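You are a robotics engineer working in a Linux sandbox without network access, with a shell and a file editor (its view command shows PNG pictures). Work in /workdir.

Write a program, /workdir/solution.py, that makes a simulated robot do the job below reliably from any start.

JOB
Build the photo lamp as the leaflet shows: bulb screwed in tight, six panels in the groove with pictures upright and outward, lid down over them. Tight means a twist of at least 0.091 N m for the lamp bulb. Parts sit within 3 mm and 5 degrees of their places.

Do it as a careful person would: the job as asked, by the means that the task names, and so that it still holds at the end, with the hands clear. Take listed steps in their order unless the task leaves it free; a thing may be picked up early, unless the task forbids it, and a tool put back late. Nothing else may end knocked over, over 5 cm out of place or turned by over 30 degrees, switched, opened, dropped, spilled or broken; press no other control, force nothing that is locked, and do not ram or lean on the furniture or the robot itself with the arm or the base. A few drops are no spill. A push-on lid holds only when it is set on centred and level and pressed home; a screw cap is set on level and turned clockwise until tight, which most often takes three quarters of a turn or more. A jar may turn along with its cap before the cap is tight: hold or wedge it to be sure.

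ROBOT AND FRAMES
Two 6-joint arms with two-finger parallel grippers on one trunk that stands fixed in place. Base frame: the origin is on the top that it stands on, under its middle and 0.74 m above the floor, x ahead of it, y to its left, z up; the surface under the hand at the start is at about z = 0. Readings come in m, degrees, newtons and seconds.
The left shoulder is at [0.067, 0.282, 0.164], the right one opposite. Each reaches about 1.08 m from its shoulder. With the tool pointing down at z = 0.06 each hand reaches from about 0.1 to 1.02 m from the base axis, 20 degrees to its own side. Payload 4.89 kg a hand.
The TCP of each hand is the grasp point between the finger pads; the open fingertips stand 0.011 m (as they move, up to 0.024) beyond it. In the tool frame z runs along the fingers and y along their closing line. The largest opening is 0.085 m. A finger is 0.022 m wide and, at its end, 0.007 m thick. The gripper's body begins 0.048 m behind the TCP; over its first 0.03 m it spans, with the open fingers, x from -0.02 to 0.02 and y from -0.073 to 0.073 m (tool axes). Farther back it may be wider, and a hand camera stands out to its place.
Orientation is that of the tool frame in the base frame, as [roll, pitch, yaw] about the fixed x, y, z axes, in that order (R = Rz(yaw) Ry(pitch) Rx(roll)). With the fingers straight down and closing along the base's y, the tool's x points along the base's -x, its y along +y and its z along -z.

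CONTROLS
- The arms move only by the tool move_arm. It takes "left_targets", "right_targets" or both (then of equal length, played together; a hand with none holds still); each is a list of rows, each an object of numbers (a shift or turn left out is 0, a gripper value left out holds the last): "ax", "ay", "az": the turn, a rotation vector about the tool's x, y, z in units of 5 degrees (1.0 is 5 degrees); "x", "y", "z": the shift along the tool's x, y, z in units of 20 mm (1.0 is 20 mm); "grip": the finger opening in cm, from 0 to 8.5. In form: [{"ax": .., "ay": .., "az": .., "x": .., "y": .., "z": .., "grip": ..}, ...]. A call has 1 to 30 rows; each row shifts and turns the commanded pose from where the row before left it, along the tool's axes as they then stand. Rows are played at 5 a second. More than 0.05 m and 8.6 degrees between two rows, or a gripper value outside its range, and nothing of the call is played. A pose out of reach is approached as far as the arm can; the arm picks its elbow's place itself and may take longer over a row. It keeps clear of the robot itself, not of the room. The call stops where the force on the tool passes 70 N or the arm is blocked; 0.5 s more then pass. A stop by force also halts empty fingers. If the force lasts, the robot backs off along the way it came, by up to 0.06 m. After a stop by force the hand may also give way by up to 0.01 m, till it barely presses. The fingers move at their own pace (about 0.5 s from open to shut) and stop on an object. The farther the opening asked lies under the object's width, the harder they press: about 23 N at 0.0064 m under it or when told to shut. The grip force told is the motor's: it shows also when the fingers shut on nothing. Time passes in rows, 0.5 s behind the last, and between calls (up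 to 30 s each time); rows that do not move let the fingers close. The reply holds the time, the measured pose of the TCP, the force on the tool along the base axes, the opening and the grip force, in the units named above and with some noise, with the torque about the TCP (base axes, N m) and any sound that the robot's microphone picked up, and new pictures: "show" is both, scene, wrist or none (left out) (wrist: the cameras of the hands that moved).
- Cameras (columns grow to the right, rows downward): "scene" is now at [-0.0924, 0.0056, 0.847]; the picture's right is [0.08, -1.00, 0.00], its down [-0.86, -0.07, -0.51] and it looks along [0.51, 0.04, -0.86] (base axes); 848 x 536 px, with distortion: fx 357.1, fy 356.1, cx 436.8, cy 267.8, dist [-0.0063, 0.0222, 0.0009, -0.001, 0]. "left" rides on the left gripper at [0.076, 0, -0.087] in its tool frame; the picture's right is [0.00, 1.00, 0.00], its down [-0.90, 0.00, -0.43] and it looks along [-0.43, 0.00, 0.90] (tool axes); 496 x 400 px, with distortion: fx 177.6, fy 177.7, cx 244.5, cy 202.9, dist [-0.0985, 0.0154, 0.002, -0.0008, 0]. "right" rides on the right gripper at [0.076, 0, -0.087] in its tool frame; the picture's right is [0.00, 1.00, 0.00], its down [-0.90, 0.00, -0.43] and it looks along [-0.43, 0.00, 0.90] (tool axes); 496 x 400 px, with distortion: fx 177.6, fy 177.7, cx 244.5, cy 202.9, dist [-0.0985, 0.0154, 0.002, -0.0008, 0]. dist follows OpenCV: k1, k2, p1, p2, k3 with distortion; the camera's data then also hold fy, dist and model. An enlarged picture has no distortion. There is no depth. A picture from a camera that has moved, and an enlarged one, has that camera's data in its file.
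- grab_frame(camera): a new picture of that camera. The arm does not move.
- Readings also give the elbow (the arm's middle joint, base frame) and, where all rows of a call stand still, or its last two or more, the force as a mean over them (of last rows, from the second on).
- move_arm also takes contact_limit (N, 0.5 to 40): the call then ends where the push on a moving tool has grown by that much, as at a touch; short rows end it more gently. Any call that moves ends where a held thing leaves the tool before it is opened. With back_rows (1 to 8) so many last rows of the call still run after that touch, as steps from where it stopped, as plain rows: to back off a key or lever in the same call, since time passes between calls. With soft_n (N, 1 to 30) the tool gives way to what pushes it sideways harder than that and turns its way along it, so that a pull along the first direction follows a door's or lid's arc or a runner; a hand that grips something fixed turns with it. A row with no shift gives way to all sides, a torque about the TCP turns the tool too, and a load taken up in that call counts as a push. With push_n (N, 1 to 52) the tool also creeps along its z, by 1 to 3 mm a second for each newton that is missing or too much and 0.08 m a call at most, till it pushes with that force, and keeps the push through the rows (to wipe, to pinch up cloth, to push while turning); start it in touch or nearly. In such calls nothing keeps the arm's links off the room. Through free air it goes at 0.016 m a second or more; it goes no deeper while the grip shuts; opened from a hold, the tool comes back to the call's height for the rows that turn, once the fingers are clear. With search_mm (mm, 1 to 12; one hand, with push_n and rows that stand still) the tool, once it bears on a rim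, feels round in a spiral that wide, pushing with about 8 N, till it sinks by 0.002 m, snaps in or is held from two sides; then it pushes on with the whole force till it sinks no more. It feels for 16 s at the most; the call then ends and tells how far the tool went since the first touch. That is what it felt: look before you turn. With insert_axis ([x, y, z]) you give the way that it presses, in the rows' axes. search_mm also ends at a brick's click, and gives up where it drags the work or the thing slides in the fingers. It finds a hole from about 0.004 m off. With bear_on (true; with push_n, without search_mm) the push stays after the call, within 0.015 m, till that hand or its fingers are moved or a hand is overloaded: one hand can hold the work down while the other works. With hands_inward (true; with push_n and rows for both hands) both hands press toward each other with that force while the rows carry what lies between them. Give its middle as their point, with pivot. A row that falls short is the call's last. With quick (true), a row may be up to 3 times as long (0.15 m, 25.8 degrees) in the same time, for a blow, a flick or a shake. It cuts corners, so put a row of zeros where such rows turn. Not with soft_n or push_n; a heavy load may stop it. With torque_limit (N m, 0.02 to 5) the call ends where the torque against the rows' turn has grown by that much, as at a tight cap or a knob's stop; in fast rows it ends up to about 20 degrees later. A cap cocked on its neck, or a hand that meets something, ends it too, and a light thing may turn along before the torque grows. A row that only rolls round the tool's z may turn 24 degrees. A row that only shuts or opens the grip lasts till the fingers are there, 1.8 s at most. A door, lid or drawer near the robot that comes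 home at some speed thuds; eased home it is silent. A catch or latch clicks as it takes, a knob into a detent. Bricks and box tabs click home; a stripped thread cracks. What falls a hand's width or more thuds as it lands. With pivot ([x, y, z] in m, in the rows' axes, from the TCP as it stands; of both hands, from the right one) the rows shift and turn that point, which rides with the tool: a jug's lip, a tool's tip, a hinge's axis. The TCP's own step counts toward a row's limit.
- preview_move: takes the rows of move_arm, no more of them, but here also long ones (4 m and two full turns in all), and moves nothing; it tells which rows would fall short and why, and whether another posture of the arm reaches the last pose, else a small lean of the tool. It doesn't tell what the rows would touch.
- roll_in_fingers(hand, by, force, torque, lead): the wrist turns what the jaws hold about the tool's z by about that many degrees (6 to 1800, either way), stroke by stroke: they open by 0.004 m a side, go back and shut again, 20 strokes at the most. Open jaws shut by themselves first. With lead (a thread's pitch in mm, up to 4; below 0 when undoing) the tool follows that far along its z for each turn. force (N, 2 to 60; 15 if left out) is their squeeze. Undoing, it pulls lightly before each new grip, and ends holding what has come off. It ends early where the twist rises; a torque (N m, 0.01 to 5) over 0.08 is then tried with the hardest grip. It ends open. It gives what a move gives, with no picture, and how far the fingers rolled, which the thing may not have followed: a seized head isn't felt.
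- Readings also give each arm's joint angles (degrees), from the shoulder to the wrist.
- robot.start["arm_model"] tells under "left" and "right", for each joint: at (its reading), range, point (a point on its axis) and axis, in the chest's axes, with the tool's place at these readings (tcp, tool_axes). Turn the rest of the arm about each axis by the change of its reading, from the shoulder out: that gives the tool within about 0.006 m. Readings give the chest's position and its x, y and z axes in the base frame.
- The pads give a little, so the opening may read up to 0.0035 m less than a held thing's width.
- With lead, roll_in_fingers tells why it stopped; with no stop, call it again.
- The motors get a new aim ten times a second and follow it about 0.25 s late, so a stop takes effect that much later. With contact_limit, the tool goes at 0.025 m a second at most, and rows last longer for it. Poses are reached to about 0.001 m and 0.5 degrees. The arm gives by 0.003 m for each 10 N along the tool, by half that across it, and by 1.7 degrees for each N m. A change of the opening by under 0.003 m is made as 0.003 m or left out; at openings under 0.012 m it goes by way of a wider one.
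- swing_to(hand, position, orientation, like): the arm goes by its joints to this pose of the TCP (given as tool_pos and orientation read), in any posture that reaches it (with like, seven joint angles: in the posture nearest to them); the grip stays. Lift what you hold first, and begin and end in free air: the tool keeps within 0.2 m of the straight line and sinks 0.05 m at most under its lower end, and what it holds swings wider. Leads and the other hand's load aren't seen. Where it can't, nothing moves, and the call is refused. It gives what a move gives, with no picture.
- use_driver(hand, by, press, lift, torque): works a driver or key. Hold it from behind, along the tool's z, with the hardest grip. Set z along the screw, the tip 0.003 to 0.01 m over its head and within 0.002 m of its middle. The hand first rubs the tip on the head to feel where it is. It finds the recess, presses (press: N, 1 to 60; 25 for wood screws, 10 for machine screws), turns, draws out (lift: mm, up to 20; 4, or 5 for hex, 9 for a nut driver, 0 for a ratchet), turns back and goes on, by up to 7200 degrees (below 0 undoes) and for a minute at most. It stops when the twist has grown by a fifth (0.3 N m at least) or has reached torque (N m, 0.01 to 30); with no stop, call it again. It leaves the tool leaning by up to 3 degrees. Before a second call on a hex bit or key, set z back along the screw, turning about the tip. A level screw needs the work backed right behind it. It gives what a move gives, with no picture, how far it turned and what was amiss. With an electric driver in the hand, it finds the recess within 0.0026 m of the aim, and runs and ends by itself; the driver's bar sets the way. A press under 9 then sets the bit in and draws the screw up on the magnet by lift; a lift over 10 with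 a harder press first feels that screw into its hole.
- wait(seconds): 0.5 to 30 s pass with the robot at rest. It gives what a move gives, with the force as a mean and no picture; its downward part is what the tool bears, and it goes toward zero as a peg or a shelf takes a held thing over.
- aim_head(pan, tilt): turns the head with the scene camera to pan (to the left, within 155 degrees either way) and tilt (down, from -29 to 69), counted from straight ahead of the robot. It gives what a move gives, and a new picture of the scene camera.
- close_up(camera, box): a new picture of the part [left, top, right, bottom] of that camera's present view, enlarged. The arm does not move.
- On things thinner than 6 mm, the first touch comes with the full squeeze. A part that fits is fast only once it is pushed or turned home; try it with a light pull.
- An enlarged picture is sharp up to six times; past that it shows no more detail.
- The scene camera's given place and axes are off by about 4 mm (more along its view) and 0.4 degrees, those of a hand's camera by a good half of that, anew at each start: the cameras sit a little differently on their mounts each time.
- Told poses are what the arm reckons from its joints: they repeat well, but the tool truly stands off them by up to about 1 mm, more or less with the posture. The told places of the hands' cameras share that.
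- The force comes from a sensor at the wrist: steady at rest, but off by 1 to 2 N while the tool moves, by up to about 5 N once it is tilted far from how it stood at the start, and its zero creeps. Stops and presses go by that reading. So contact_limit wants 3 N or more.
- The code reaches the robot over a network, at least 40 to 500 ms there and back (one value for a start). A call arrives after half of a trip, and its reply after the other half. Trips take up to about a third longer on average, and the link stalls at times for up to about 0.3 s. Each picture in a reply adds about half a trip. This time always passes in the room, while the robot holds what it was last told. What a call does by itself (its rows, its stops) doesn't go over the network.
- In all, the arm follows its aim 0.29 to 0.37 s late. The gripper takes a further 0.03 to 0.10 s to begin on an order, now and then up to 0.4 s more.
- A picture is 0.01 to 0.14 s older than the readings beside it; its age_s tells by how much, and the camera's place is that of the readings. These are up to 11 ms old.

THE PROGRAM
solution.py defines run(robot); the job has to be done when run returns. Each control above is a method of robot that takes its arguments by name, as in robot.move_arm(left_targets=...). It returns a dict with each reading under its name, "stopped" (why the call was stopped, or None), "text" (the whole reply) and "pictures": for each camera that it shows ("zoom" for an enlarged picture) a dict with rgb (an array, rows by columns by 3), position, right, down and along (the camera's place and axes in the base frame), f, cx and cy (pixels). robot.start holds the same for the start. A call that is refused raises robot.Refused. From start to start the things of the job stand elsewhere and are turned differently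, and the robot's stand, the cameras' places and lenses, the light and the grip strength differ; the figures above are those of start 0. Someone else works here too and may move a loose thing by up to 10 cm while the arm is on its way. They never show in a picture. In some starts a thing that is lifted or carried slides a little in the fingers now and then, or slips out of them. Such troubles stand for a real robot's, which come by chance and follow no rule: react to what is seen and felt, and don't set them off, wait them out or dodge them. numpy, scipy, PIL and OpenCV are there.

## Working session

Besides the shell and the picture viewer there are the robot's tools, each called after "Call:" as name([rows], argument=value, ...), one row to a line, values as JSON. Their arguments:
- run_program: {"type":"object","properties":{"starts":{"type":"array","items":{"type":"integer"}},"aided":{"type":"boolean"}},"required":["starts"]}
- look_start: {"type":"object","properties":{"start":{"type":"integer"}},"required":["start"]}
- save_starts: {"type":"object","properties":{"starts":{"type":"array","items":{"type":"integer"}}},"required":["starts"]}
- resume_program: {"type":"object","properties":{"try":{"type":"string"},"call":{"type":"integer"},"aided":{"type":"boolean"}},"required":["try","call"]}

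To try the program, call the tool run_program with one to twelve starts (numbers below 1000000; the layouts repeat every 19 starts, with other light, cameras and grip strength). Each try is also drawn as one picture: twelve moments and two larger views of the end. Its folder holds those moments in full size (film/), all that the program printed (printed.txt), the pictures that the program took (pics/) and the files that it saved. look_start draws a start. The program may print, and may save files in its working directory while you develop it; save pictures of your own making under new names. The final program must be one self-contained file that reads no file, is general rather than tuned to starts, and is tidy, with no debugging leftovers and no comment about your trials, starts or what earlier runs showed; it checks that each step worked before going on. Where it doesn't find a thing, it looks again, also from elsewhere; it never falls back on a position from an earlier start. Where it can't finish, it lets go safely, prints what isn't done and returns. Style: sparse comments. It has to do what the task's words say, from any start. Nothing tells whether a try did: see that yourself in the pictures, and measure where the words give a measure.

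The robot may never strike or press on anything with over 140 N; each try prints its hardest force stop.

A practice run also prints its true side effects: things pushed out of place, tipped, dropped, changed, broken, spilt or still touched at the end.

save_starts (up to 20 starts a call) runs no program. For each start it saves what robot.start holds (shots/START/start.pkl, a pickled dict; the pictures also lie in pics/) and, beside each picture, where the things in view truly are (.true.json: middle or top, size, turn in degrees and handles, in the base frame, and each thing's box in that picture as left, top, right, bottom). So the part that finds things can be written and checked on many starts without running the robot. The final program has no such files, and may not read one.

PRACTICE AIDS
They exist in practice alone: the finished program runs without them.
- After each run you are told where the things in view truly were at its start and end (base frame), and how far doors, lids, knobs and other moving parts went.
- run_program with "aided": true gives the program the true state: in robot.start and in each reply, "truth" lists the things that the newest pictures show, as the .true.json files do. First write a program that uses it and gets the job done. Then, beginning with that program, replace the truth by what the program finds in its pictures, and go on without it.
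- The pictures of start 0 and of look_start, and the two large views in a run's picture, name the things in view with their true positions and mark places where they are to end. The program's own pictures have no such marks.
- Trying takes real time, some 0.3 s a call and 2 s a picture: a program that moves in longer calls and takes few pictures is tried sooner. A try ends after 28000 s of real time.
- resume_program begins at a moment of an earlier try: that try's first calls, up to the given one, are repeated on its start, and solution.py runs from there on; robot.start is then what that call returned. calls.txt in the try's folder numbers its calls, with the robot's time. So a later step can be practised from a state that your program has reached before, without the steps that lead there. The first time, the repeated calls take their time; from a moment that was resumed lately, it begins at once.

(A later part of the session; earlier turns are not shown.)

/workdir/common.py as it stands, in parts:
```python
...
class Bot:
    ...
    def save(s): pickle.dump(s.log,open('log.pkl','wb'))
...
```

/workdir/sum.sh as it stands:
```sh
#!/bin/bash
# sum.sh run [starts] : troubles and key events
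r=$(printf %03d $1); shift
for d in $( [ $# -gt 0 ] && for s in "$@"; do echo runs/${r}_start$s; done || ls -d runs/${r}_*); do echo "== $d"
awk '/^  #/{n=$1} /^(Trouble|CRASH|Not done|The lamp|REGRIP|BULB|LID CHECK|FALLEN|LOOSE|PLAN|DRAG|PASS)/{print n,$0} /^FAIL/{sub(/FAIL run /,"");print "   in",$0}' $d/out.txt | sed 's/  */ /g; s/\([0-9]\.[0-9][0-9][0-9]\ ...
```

```bash
cd /workdir && cat s2.sh lg.sh build.sh; ls; wc -l src/*
```

```text
#!/bin/bash
r=$1; shift; for s in "$@"; do N=100 ./sum.sh $r $s | grep -v "^in\|LOOSE\|REGRIP\|PASS\|BULB\|FALLEN plan" | sed 's/Trouble with/T/; s/slipped out of the fingers/SLIP/; s/something is in the way of the fingers/INWAY/; s/^\(#[0-9]* PLAN [a-z]* [0-9.]*\).*\] /\1 /; s/^\(#[0-9]* LID CHECK [^]]*\]\).*\] /\1 /' | cut -c1-100; done
#!/bin/bash
# lg.sh run start from to : log between call numbers
awk -v a=$3 -v b=$4 '/^  #/{n=substr($1,2)+0} n>=a&&n<=b' /workdir/runs/$(printf %03d $1)_start$2/out.txt | grep -v "^  look" | sed 's/stopped in row \([0-9]*\) ([a-z]* hand): the force on the tool changed.*/TOUCH\1/; s/stopped in row \([0-9]*\) ([a-z]* hand): /STOP\1 /; s/  */ /g; s/\[ /[/g; s/ \]/]/g; s/, /,/g; s/ t [0-9.]* / /; s/\([0-9]\.[0-9]\{4\}\)[0-9]*/\1/g' | cut -c1-${5:-190}
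#!/bin/bash
# build.sh exp.py [state.pkl]
cd /workdir; cat src/[1-8]*.py src/90_dev.py > solution.py
if [ -n "$2" ]; then python - "$2" >> solution.py <<'P'
import sys,pickle,base64,zlib
d,arms,n=pickle.load(open(sys.argv[1],'rb'))
for a in arms.values(): a['lens']['rgb']=a['lens']['rgb']*0
print('BLOB=',base64.b64encode(zlib.compress(pickle.dumps((d,arms,n)))))
P
fi
cat $1 >> solution.py; python -m py_compile solution.py
R.npy
__pycache__
all.png
brief.sh
build.sh
bulbviews.pkl
common.py
dev.py
drop.py
e1.py
e2.py
e3.py
e4.py
e5.py
ed.py
exp.py
fal.py
fallen.pkl
fallen2.pkl
final.py
final_solution.py
full.py
geo1.py
lg.sh
m1.png
m2.png
m3.png
mont.py
moved.py
pics
plan.py
runs
s2.sh
shots
solution.py
src
src_v1
src_v2
src_v3
src_v4
start0
stop_bulb.py
stop_panels.py
sum.sh
t1.py
t10.py
t11.py
t12.py
t13.py
t14.py
t15.py
t16.py
t17.py
t18.py
t19.py
t2.py
t20.py
t21.py
t22.py
t23.py
t24.py
t25.py
t26.py
t27.py
t28.py
t29.py
t3.py
t30.py
t31.py
t32.py
t33.py
t34.py
t35.py
t36.py
t37.py
t38.py
t39.py
t4.py
t40.py
t41.py
t5.py
t6.py
t7.py
t8.py
t9.py
truth.txt
x0.npy
   330 src/10_core.py
   301 src/20_arm.py
   496 src/30_see.py
   268 src/40_bench.py
   227 src/50_bulb.py
   154 src/60_panels.py
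   274 src/63_loose.py
    56 src/66_leans.py
   154 src/70_lid.py
    54 src/80_run.py
    42 src/90_dev.py
  2356 total
```

```bash
cd /workdir && cp -r src src_v5 && cp final_solution.py final_v5.py && cmp solution.py final_solution.py && grep -n "print(" solution.py
```

```text
2264:            print(f"Trouble with {name}: {trouble}")
2269:                print(f"Not done: {name}, and all that follows it in the leaflet.")
2277:        print("The lamp is built.")
```

Call:
run_program(starts=[117,118,119,120,121,122,123,124,125,126,127,128])

```text
start 117: the program ran to its end; ended at 717 s after 374 calls; force stops 0; side effects: none; picture: runs/045_start117/film.png
truly, at the start (base frame, m): photo lamp base middle [0.299, -0.077, 0.02], turned -79.0 degrees; photo panel middle [0.217, 0.176, 0.054], turned -87.0 degrees; photo panel middle [0.27, 0.18, 0.054], turned -87.0 degrees; photo panel middle [0.327, 0.183, 0.054], turned -87.0 degrees; photo panel middle [0.223, 0.076, 0.054], turned -87.0 degrees; photo panel middle [0.276, 0.08, 0.054], turned -87.0 degrees; photo panel middle [0.333, 0.083, 0.054], turned -87.0 degrees; photo lamp lid middle [0.322, -0.426, 0.026], turned 25.0 degrees; lamp bulb middle [0.34, -0.248, 0.022], turned -125.0 degrees; photo lamp leaflet middle [0.559, -0.203, 0.133], turned -90.0 degrees; folded cleaning cloth middle [0.94, 0.31, 0.13], turned 180.0 degrees; panel board middle [0.273, 0.13, 0.012], turned -87.0 degrees
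truly, at the end (base frame, m): photo lamp base middle [0.299, -0.076, 0.02], turned -80.0 degrees; photo panel middle [0.318, -0.023, 0.057], turned 160.0 degrees; photo panel middle [0.263, -0.034, 0.057], turned -140.0 degrees; photo panel middle [0.336, -0.119, 0.057], turned 40.0 degrees; photo panel middle [0.281, -0.129, 0.057], turned -20.0 degrees; photo panel middle [0.244, -0.087, 0.057], turned -80.0 degrees; photo lamp lid middle [0.299, -0.076, 0.111], turned 40.0 degrees; photo lamp leaflet middle [0.559, -0.203, 0.133], turned -90.0 degrees
The lamp is built.

start 118: the program ran to its end; ended at 767 s after 409 calls; force stops 0; side effects: none; picture: runs/045_start118/film.png
truly, at the start (base frame, m): photo lamp base middle [0.282, -0.043, 0.02], turned 9.0 degrees; photo panel middle [0.225, 0.204, 0.054], turned -93.0 degrees; photo panel middle [0.278, 0.201, 0.054], turned -93.0 degrees; photo panel middle [0.335, 0.198, 0.054], turned -93.0 degrees; photo panel middle [0.22, 0.104, 0.054], turned -93.0 degrees; photo panel middle [0.273, 0.101, 0.054], turned -93.0 degrees; photo panel middle [0.33, 0.099, 0.054], turned -93.0 degrees; photo lamp lid middle [0.333, -0.374, 0.025], turned 34.0 degrees; lamp bulb middle [0.29, -0.232, 0.022], turned 12.0 degrees; photo lamp leaflet middle [0.554, -0.107, 0.133], turned -93.0 degrees; lid board middle [0.293, -0.279, 0.012], turned -87.0 degrees; panel board middle [0.276, 0.151, 0.012], turned -93.0 degrees; folded cleaning cloth middle [0.94, 0.36, 0.13], turned 180.0 degrees
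truly, at the end (base frame, m): photo lamp base middle [0.284, -0.045, 0.02], turned 9.0 degrees; photo panel middle [0.275, 0.01, 0.057], turned -171.0 degrees; photo panel middle [0.231, -0.025, 0.057], turned -111.0 degrees; photo panel middle [0.24, -0.08, 0.057], turned -51.0 degrees; photo panel middle [0.327, -0.01, 0.057], turned 129.0 degrees; photo panel middle [0.336, -0.065, 0.057], turned 69.0 degrees; photo panel middle [0.294, -0.101, 0.057], turned 9.0 degrees; photo lamp lid middle [0.284, -0.046, 0.111], turned 9.0 degrees; photo lamp leaflet middle [0.554, -0.107, 0.133], turned -93.0 degrees
The lamp is built.

start 119: the program ran to its end; ended at 710 s after 381 calls; force stops 0; side effects: none; picture: runs/045_start119/film.png
truly, at the start (base frame, m): photo lamp base middle [0.284, -0.032, 0.02], turned -21.0 degrees; photo panel middle [0.187, 0.225, 0.054], turned -90.0 degrees; photo panel middle [0.24, 0.225, 0.054], turned -90.0 degrees; photo panel middle [0.297, 0.225, 0.054], turned -90.0 degrees; photo panel middle [0.187, 0.125, 0.054], turned -90.0 degrees; photo panel middle [0.24, 0.125, 0.054], turned -90.0 degrees; photo panel middle [0.297, 0.125, 0.054], turned -90.0 degrees; photo lamp lid middle [0.283, -0.308, 0.026], turned -21.0 degrees; lamp bulb middle [0.222, -0.172, 0.022], turned -7.0 degrees; photo lamp leaflet middle [0.508, -0.052, 0.133], turned -87.0 degrees; folded cleaning cloth middle [0.89, 0.36, 0.13], turned 180.0 degrees
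truly, at the end (base frame, m): photo lamp base middle [0.283, -0.031, 0.02], turned -21.0 degrees; photo panel middle [0.305, 0.022, 0.057], turned 159.0 degrees; photo panel middle [0.249, 0.014, 0.057], turned -141.0 degrees; photo panel middle [0.228, -0.039, 0.057], turned -81.0 degrees; photo panel middle [0.339, -0.022, 0.057], turned 99.0 degrees; photo panel middle [0.318, -0.074, 0.057], turned 39.0 degrees; photo panel middle [0.264, -0.083, 0.057], turned -21.0 degrees; photo lamp lid middle [0.284, -0.03, 0.111], turned -22.0 degrees; photo lamp leaflet middle [0.508, -0.052, 0.133], turned -87.0 degrees
Trouble with the bulb: the bulb has moved
The lamp is built.

start 120: the program ran to its end; ended at 1158 s after 545 calls; force stops 0; side effects: none; picture: runs/045_start120/film.png
truly, at the start (base frame, m): photo lamp base middle [0.29, -0.003, 0.02], turned -88.0 degrees; photo panel middle [0.242, 0.25, 0.054], turned -88.0 degrees; photo panel middle [0.295, 0.251, 0.054], turned -88.0 degrees; photo panel middle [0.352, 0.253, 0.054], turned -88.0 degrees; photo panel middle [0.246, 0.15, 0.054], turned -88.0 degrees; photo panel middle [0.298, 0.151, 0.054], turned -88.0 degrees; photo panel middle [0.356, 0.153, 0.054], turned -88.0 degrees; photo lamp lid middle [0.243, -0.31, 0.024], turned -123.0 degrees; lamp bulb middle [0.284, -0.19, 0.022], turned -113.0 degrees; photo lamp leaflet middle [0.578, -0.023, 0.133], turned -96.0 degrees; lid board middle [0.314, -0.233, 0.012], turned -96.0 degrees; panel board middle [0.297, 0.201, 0.012], turned -88.0 degrees
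truly, at the end (base frame, m): photo lamp base middle [0.284, -0.003, 0.02], turned -87.0 degrees; photo panel middle [0.34, 0.001, 0.057], turned 93.0 degrees; photo panel middle [0.31, 0.047, 0.057], turned 153.0 degrees; photo panel middle [0.254, 0.044, 0.057], turned -147.0 degrees; photo panel middle [0.316, -0.05, 0.057], turned 33.0 degrees; photo panel middle [0.259, -0.053, 0.057], turned -27.0 degrees; photo panel middle [0.229, -0.007, 0.057], turned -87.0 degrees; photo lamp lid middle [0.285, -0.003, 0.111], turned -147.0 degrees
Trouble with panel 5 of 6: the panel slipped out of the fingers
The lamp is built.

start 121: the program ran to its end; ended at 731 s after 400 calls; force stops 0; side effects: none; picture: runs/045_start121/film.png
truly, at the start (base frame, m): photo lamp base middle [0.302, -0.086, 0.02], turned -134.0 degrees; photo panel middle [0.234, 0.18, 0.054], turned -87.0 degrees; photo panel middle [0.287, 0.183, 0.054], turned -87.0 degrees; photo panel middle [0.344, 0.186, 0.054], turned -87.0 degrees; photo panel middle [0.24, 0.08, 0.054], turned -87.0 degrees; photo panel middle [0.293, 0.083, 0.054], turned -87.0 degrees; photo panel middle [0.35, 0.086, 0.054], turned -87.0 degrees; photo lamp lid middle [0.324, -0.369, 0.026], turned 85.0 degrees; lamp bulb middle [0.342, -0.225, 0.022], turned 140.0 degrees; photo lamp leaflet middle [0.539, -0.033, 0.133], turned -88.0 degrees; folded cleaning cloth middle [0.94, 0.31, 0.13], turned 180.0 degrees; lid board middle [0.284, -0.314, 0.012], turned -99.0 degrees
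truly, at the end (base frame, m): photo lamp base middle [0.302, -0.086, 0.02], turned -136.0 degrees; photo panel middle [0.342, -0.126, 0.057], turned 44.0 degrees; photo panel middle [0.356, -0.072, 0.057], turned 104.0 degrees; photo panel middle [0.317, -0.032, 0.057], turned 164.0 degrees; photo panel middle [0.287, -0.14, 0.057], turned -16.0 degrees; photo panel middle [0.248, -0.1, 0.057], turned -76.0 degrees; photo panel middle [0.263, -0.046, 0.057], turned -136.0 degrees; photo lamp lid middle [0.303, -0.086, 0.111], turned 104.0 degrees; photo lamp leaflet middle [0.539, -0.033, 0.133], turned -88.0 degrees
The lamp is built.

start 122: the program ran to its end; ended at 826 s after 421 calls; force stops 0; side effects: none; picture: runs/045_start122/film.png
truly, at the start (base frame, m): photo lamp base middle [0.339, -0.134, 0.02], turned -7.0 degrees; photo panel middle [0.217, 0.112, 0.054], turned -80.0 degrees; photo panel middle [0.269, 0.121, 0.054], turned -80.0 degrees; photo panel middle [0.326, 0.131, 0.054], turned -80.0 degrees; photo panel middle [0.235, 0.013, 0.054], turned -80.0 degrees; photo panel middle [0.287, 0.023, 0.054], turned -80.0 degrees; photo panel middle [0.343, 0.033, 0.054], turned -80.0 degrees; photo lamp lid middle [0.298, -0.474, 0.026], turned -52.0 degrees; lamp bulb middle [0.278, -0.333, 0.022], turned -129.0 degrees; photo lamp leaflet middle [0.571, -0.18, 0.133], turned -97.0 degrees; folded cleaning cloth middle [0.94, 0.26, 0.13], turned 180.0 degrees; panel board middle [0.278, 0.072, 0.012], turned -80.0 degrees
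truly, at the end (base frame, m): photo lamp base middle [0.339, -0.134, 0.02], turned -8.0 degrees; photo panel middle [0.347, -0.079, 0.057], turned 172.0 degrees; photo panel middle [0.295, -0.099, 0.057], turned -128.0 degrees; photo panel middle [0.288, -0.156, 0.057], turned -68.0 degrees; photo panel middle [0.391, -0.114, 0.057], turned 112.0 degrees; photo panel middle [0.384, -0.168, 0.057], turned 52.0 degrees; photo panel middle [0.331, -0.19, 0.057], turned -8.0 degrees; photo lamp lid middle [0.34, -0.135, 0.111], turned -69.0 degrees; photo lamp leaflet middle [0.571, -0.18, 0.133], turned -97.0 degrees
The lamp is built.

start 123: the program ran to its end; ended at 651 s after 335 calls; force stops 0; side effects: none; picture: runs/045_start123/film.png
truly, at the start (base frame, m): photo lamp base middle [0.269, -0.092, 0.02], turned 41.0 degrees; photo panel middle [0.227, 0.183, 0.054], turned -87.0 degrees; photo panel middle [0.28, 0.186, 0.054], turned -87.0 degrees; photo panel middle [0.337, 0.189, 0.054], turned -87.0 degrees; photo panel middle [0.233, 0.083, 0.054], turned -87.0 degrees; photo panel middle [0.286, 0.086, 0.054], turned -87.0 degrees; photo panel middle [0.343, 0.09, 0.054], turned -87.0 degrees; photo lamp lid middle [0.243, -0.397, 0.026], turned 151.0 degrees; lamp bulb middle [0.328, -0.255, 0.022], turned -88.0 degrees; photo lamp leaflet middle [0.56, -0.178, 0.133], turned -86.0 degrees; lid board middle [0.286, -0.334, 0.012], turned -89.0 degrees; folded cleaning cloth middle [0.94, 0.31, 0.13], turned 180.0 degrees
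truly, at the end (base frame, m): photo lamp base middle [0.268, -0.094, 0.02], turned 46.0 degrees; photo panel middle [0.227, -0.055, 0.057], turned -134.0 degrees; photo panel middle [0.214, -0.109, 0.057], turned -74.0 degrees; photo panel middle [0.255, -0.148, 0.057], turned -14.0 degrees; photo panel middle [0.281, -0.039, 0.057], turned 166.0 degrees; photo panel middle [0.321, -0.078, 0.057], turned 106.0 degrees; photo panel middle [0.308, -0.132, 0.057], turned 46.0 degrees; photo lamp lid middle [0.268, -0.093, 0.111], turned 166.0 degrees; lamp bulb middle [0.268, -0.094, 0.06], turned 103.0 degrees; photo lamp leaflet middle [0.56, -0.178, 0.133], turned -86.0 degrees
The lamp is built.

start 124: the program ran to its end; ended at 797 s after 444 calls; force stops 0; side effects: none; picture: runs/045_start124/film.png
truly, at the start (base frame, m): photo lamp base middle [0.253, -0.086, 0.02], turned 94.0 degrees; photo panel middle [0.192, 0.168, 0.054], turned -94.0 degrees; photo panel middle [0.244, 0.165, 0.054], turned -94.0 degrees; photo panel middle [0.301, 0.161, 0.054], turned -94.0 degrees; photo panel middle [0.185, 0.068, 0.054], turned -94.0 degrees; photo panel middle [0.238, 0.065, 0.054], turned -94.0 degrees; photo panel middle [0.295, 0.061, 0.054], turned -94.0 degrees; photo lamp lid middle [0.254, -0.414, 0.026], turned 17.0 degrees; lamp bulb middle [0.26, -0.219, 0.022], turned -38.0 degrees; photo lamp leaflet middle [0.506, 0.012, 0.133], turned -89.0 degrees; lid board middle [0.247, -0.314, 0.012], turned -89.0 degrees; folded cleaning cloth middle [0.89, 0.31, 0.13], turned 180.0 degrees; panel board middle [0.241, 0.115, 0.012], turned -94.0 degrees
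truly, at the end (base frame, m): photo lamp base middle [0.255, -0.082, 0.02], turned 91.0 degrees; photo panel middle [0.2, -0.083, 0.057], turned -89.0 degrees; photo panel middle [0.228, -0.131, 0.057], turned -29.0 degrees; photo panel middle [0.284, -0.13, 0.057], turned 31.0 degrees; photo panel middle [0.226, -0.034, 0.057], turned -149.0 degrees; photo panel middle [0.312, -0.082, 0.057], turned 91.0 degrees; photo lamp lid middle [0.255, -0.082, 0.111], turned 31.0 degrees; lamp bulb middle [0.255, -0.082, 0.06], turned 105.0 degrees
The lamp is built.

start 125: the program ran to its end; ended at 740 s after 406 calls; force stops 0; side effects: none; picture: runs/045_start125/film.png
truly, at the start (base frame, m): photo lamp base middle [0.325, -0.096, 0.02], turned 172.0 degrees; photo panel middle [0.238, 0.16, 0.054], turned -86.0 degrees; photo panel middle [0.291, 0.164, 0.054], turned -86.0 degrees; photo panel middle [0.348, 0.168, 0.054], turned -86.0 degrees; photo panel middle [0.246, 0.06, 0.054], turned -86.0 degrees; photo panel middle [0.299, 0.064, 0.054], turned -86.0 degrees; photo panel middle [0.356, 0.068, 0.054], turned -86.0 degrees; photo lamp lid middle [0.254, -0.403, 0.026], turned -97.0 degrees; lamp bulb middle [0.332, -0.225, 0.022], turned -108.0 degrees; photo lamp leaflet middle [0.579, -0.135, 0.133], turned -101.0 degrees; folded cleaning cloth middle [0.94, 0.31, 0.13], turned 180.0 degrees; lid board middle [0.281, -0.311, 0.012], turned -91.0 degrees; panel board middle [0.295, 0.114, 0.012], turned -86.0 degrees
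truly, at the end (base frame, m): photo lamp base middle [0.323, -0.092, 0.02], turned 168.0 degrees; photo panel middle [0.311, -0.147, 0.057], turned -11.0 degrees; photo panel middle [0.365, -0.129, 0.057], turned 48.0 degrees; photo panel middle [0.377, -0.074, 0.057], turned 108.0 degrees; photo panel middle [0.27, -0.11, 0.057], turned -72.0 degrees; photo panel middle [0.281, -0.054, 0.057], turned -132.0 degrees; photo panel middle [0.334, -0.037, 0.057], turned 168.0 degrees; photo lamp lid middle [0.323, -0.092, 0.111], turned -72.0 degrees; photo lamp leaflet middle [0.579, -0.135, 0.133], turned -101.0 degrees
Trouble with the bulb: the bulb has moved
The lamp is built.

start 126: the program ran to its end; ended at 722 s after 365 calls; force stops 0; side effects: none; picture: runs/045_start126/film.png
truly, at the start (base frame, m): photo lamp base middle [0.318, -0.009, 0.02], turned -17.0 degrees; photo panel middle [0.24, 0.277, 0.054], turned -94.0 degrees; photo panel middle [0.293, 0.273, 0.054], turned -94.0 degrees; photo panel middle [0.35, 0.269, 0.054], turned -94.0 degrees; photo panel middle [0.233, 0.177, 0.054], turned -94.0 degrees; photo panel middle [0.286, 0.173, 0.054], turned -94.0 degrees; photo panel middle [0.343, 0.169, 0.054], turned -94.0 degrees; photo lamp lid middle [0.345, -0.327, 0.024], turned 83.0 degrees; lamp bulb middle [0.297, -0.212, 0.022], turned -64.0 degrees; photo lamp leaflet middle [0.551, -0.058, 0.133], turned -91.0 degrees; lid board middle [0.29, -0.22, 0.012], turned -90.0 degrees; folded cleaning cloth middle [0.94, 0.41, 0.13], turned 180.0 degrees
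truly, at the end (base frame, m): photo lamp base middle [0.315, -0.007, 0.02], turned -19.0 degrees; photo panel middle [0.334, 0.046, 0.057], turned 161.0 degrees; photo panel middle [0.278, 0.036, 0.057], turned -139.0 degrees; photo panel middle [0.26, -0.017, 0.057], turned -79.0 degrees; photo panel middle [0.352, -0.049, 0.057], turned 41.0 degrees; photo panel middle [0.296, -0.059, 0.057], turned -19.0 degrees; photo lamp lid middle [0.315, -0.006, 0.111], turned 102.0 degrees; photo lamp leaflet middle [0.551, -0.058, 0.133], turned -91.0 degrees
The lamp is built.

start 127: the program ran to its end; ended at 724 s after 352 calls; force stops 0; side effects: none; picture: runs/045_start127/film.png
truly, at the start (base frame, m): photo lamp base middle [0.326, -0.046, 0.02], turned 3.0 degrees; photo panel middle [0.219, 0.213, 0.054], turned -86.0 degrees; photo panel middle [0.272, 0.216, 0.054], turned -86.0 degrees; photo panel middle [0.329, 0.22, 0.054], turned -86.0 degrees; photo panel middle [0.225, 0.113, 0.054], turned -86.0 degrees; photo panel middle [0.278, 0.117, 0.054], turned -86.0 degrees; photo panel middle [0.335, 0.12, 0.054], turned -86.0 degrees; photo lamp lid middle [0.305, -0.343, 0.026], turned -162.0 degrees; lamp bulb middle [0.276, -0.243, 0.022], turned -65.0 degrees; folded cleaning cloth middle [0.94, 0.36, 0.13], turned 180.0 degrees; photo lamp leaflet middle [0.583, 0.005, 0.133], turned -88.0 degrees; lid board middle [0.28, -0.278, 0.012], turned -77.0 degrees
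truly, at the end (base frame, m): photo lamp base middle [0.325, -0.044, 0.02], turned 3.0 degrees; photo panel middle [0.322, 0.012, 0.057], turned -177.0 degrees; photo panel middle [0.276, -0.018, 0.057], turned -117.0 degrees; photo panel middle [0.278, -0.075, 0.057], turned -57.0 degrees; photo panel middle [0.373, -0.014, 0.057], turned 123.0 degrees; photo panel middle [0.376, -0.069, 0.057], turned 63.0 degrees; photo panel middle [0.328, -0.1, 0.057], turned 3.0 degrees; photo lamp lid middle [0.326, -0.045, 0.111], turned -177.0 degrees
The lamp is built.

start 128: the program ran to its end; ended at 686 s after 369 calls; force stops 0; side effects: none; picture: runs/045_start128/film.png
truly, at the start (base frame, m): photo lamp base middle [0.255, -0.124, 0.02], turned 167.0 degrees; photo panel middle [0.174, 0.128, 0.054], turned -91.0 degrees; photo panel middle [0.226, 0.127, 0.054], turned -91.0 degrees; photo panel middle [0.284, 0.127, 0.054], turned -91.0 degrees; photo panel middle [0.173, 0.028, 0.054], turned -91.0 degrees; photo panel middle [0.226, 0.027, 0.054], turned -91.0 degrees; photo panel middle [0.283, 0.027, 0.054], turned -91.0 degrees; photo lamp lid middle [0.246, -0.471, 0.026], turned -22.0 degrees; lamp bulb middle [0.271, -0.266, 0.022], turned 129.0 degrees; photo lamp leaflet middle [0.521, -0.165, 0.133], turned -97.0 degrees; panel board middle [0.226, 0.077, 0.012], turned -91.0 degrees; lid board middle [0.222, -0.367, 0.012], turned -80.0 degrees
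truly, at the end (base frame, m): photo lamp base middle [0.254, -0.124, 0.02], turned 167.0 degrees; photo panel middle [0.242, -0.178, 0.057], turned -13.0 degrees; photo panel middle [0.296, -0.161, 0.057], turned 47.0 degrees; photo panel middle [0.308, -0.107, 0.057], turned 107.0 degrees; photo panel middle [0.201, -0.14, 0.057], turned -73.0 degrees; photo panel middle [0.213, -0.086, 0.057], turned -133.0 degrees; photo panel middle [0.266, -0.069, 0.057], turned 167.0 degrees; photo lamp lid middle [0.254, -0.124, 0.111], turned -13.0 degrees; lamp bulb middle [0.254, -0.124, 0.06], turned 93.0 degrees; photo lamp leaflet middle [0.521, -0.165, 0.133], turned -97.0 degrees
The lamp is built.
```

View /workdir/runs/045_start124/film.png

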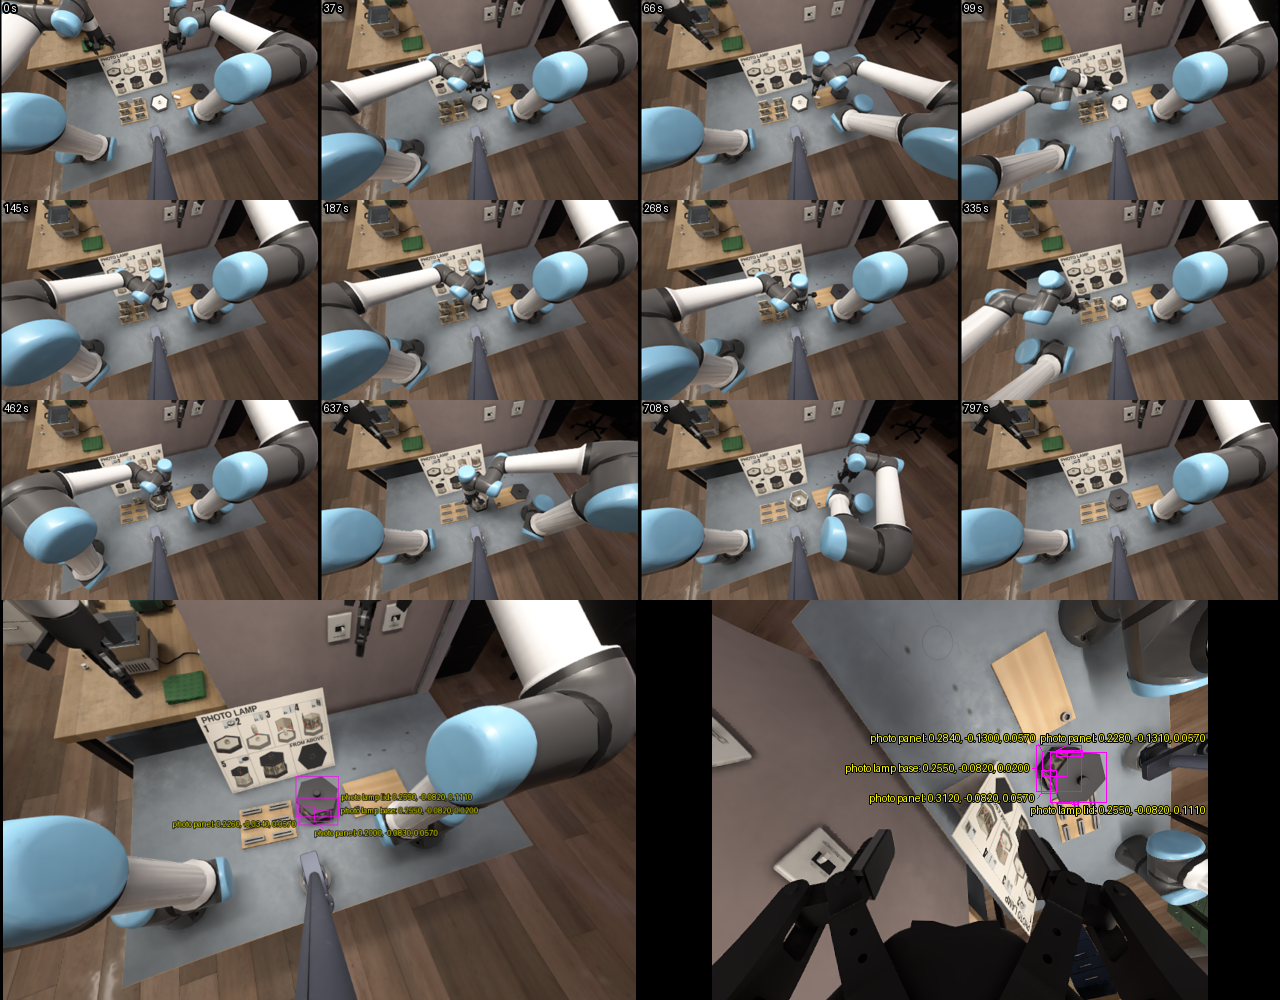

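View /workdir/runs/045_start120/film.png

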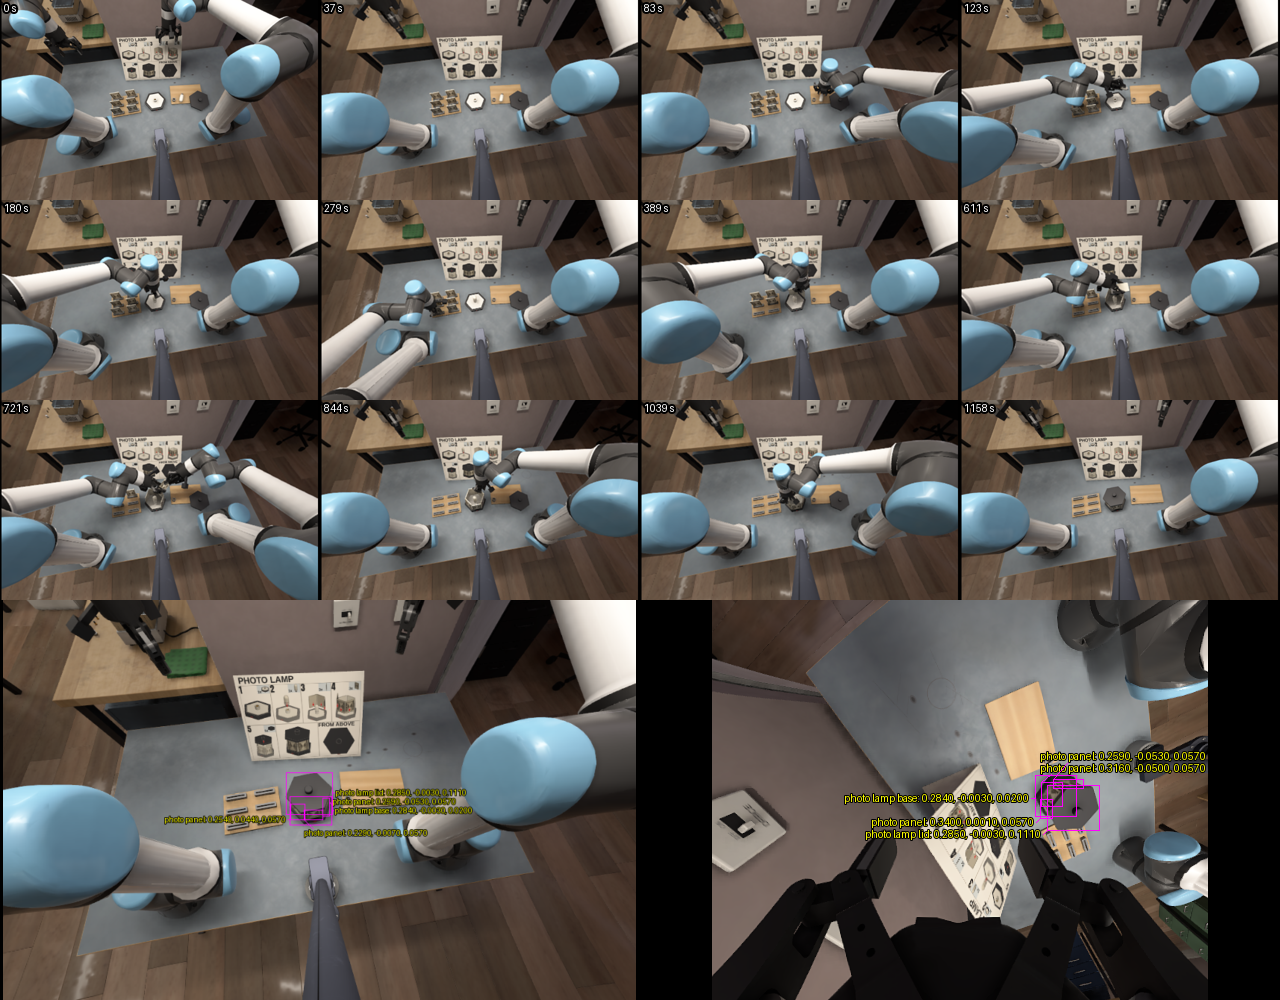

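```bash
cd /workdir && ls runs/045_start126 runs/045_start126/film; ls runs/045_start126/pics | tail -20; cat runs/045_start126/printed.txt | tail -5 | cut -c1-300; tail -5 runs/045_start126/calls.txt | cut -c1-200; cat mont.py
```

```text
runs/045_start126:
calls.txt
film
film.png
pics
printed.txt
solution.py

runs/045_start126/film:
00_0s.png
01_40s.png
02_66s.png
03_102s.png
04_127s.png
05_178s.png
06_228s.png
07_317s.png
08_397s.png
09_554s.png
10_650s.png
11_722s.png
366_zoom.json
366_zoom.png
379_zoom.json
379_zoom.png
382_zoom.json
382_zoom.png
385_zoom.json
385_zoom.png
388_zoom.json
388_zoom.png
394_zoom.json
394_zoom.png
398_zoom.json
398_zoom.png
408_zoom.json
408_zoom.png
411_zoom.json
411_zoom.png
414_zoom.json
414_zoom.png
The lamp is built.
361 708.7 s close_up
362 715.7 s move_arm
363 716.9 s wait
364 717.1 s close_up
365 721.5 s move_arm
import sys
from PIL import Image
out=sys.argv[1]; cols=int(sys.argv[2]); ims=[Image.open(f).convert('RGB') for f in sys.argv[3:]]
w=max(i.width for i in ims); h=max(i.height for i in ims)
W=Image.new('RGB',(w*cols,h*((len(ims)+cols-1)//cols)))
for k,i in enumerate(ims): W.paste(i,((k%cols)*w,(k//cols)*h))
W.save(out)
```

```bash
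cd /workdir && python - <<'P'
import glob
from PIL import Image, ImageDraw
rows=[]
for s in (120,124,126):
    f=sorted(glob.glob(f'runs/045_start{s}/pics/*_zoom.png'),key=lambda p:int(p.split('/')[-1].split('_')[0]))
    rows.append((s,f[-3:]+[f[-9]]))
W=Image.new('RGB',(4*400,3*400))
for r,(s,fs) in enumerate(rows):
    for c,p in enumerate(fs):
        im=Image.open(p).convert('RGB'); im.thumbnail((400,400)); 
        ImageDraw.Draw(im).text((4,4),f"{s} {p.split('/')[-1]}",fill=(255,255,0))
        W.paste(im,(c*400,r*400))
W.save('m1.png')
P
```

```text
(no output)
```

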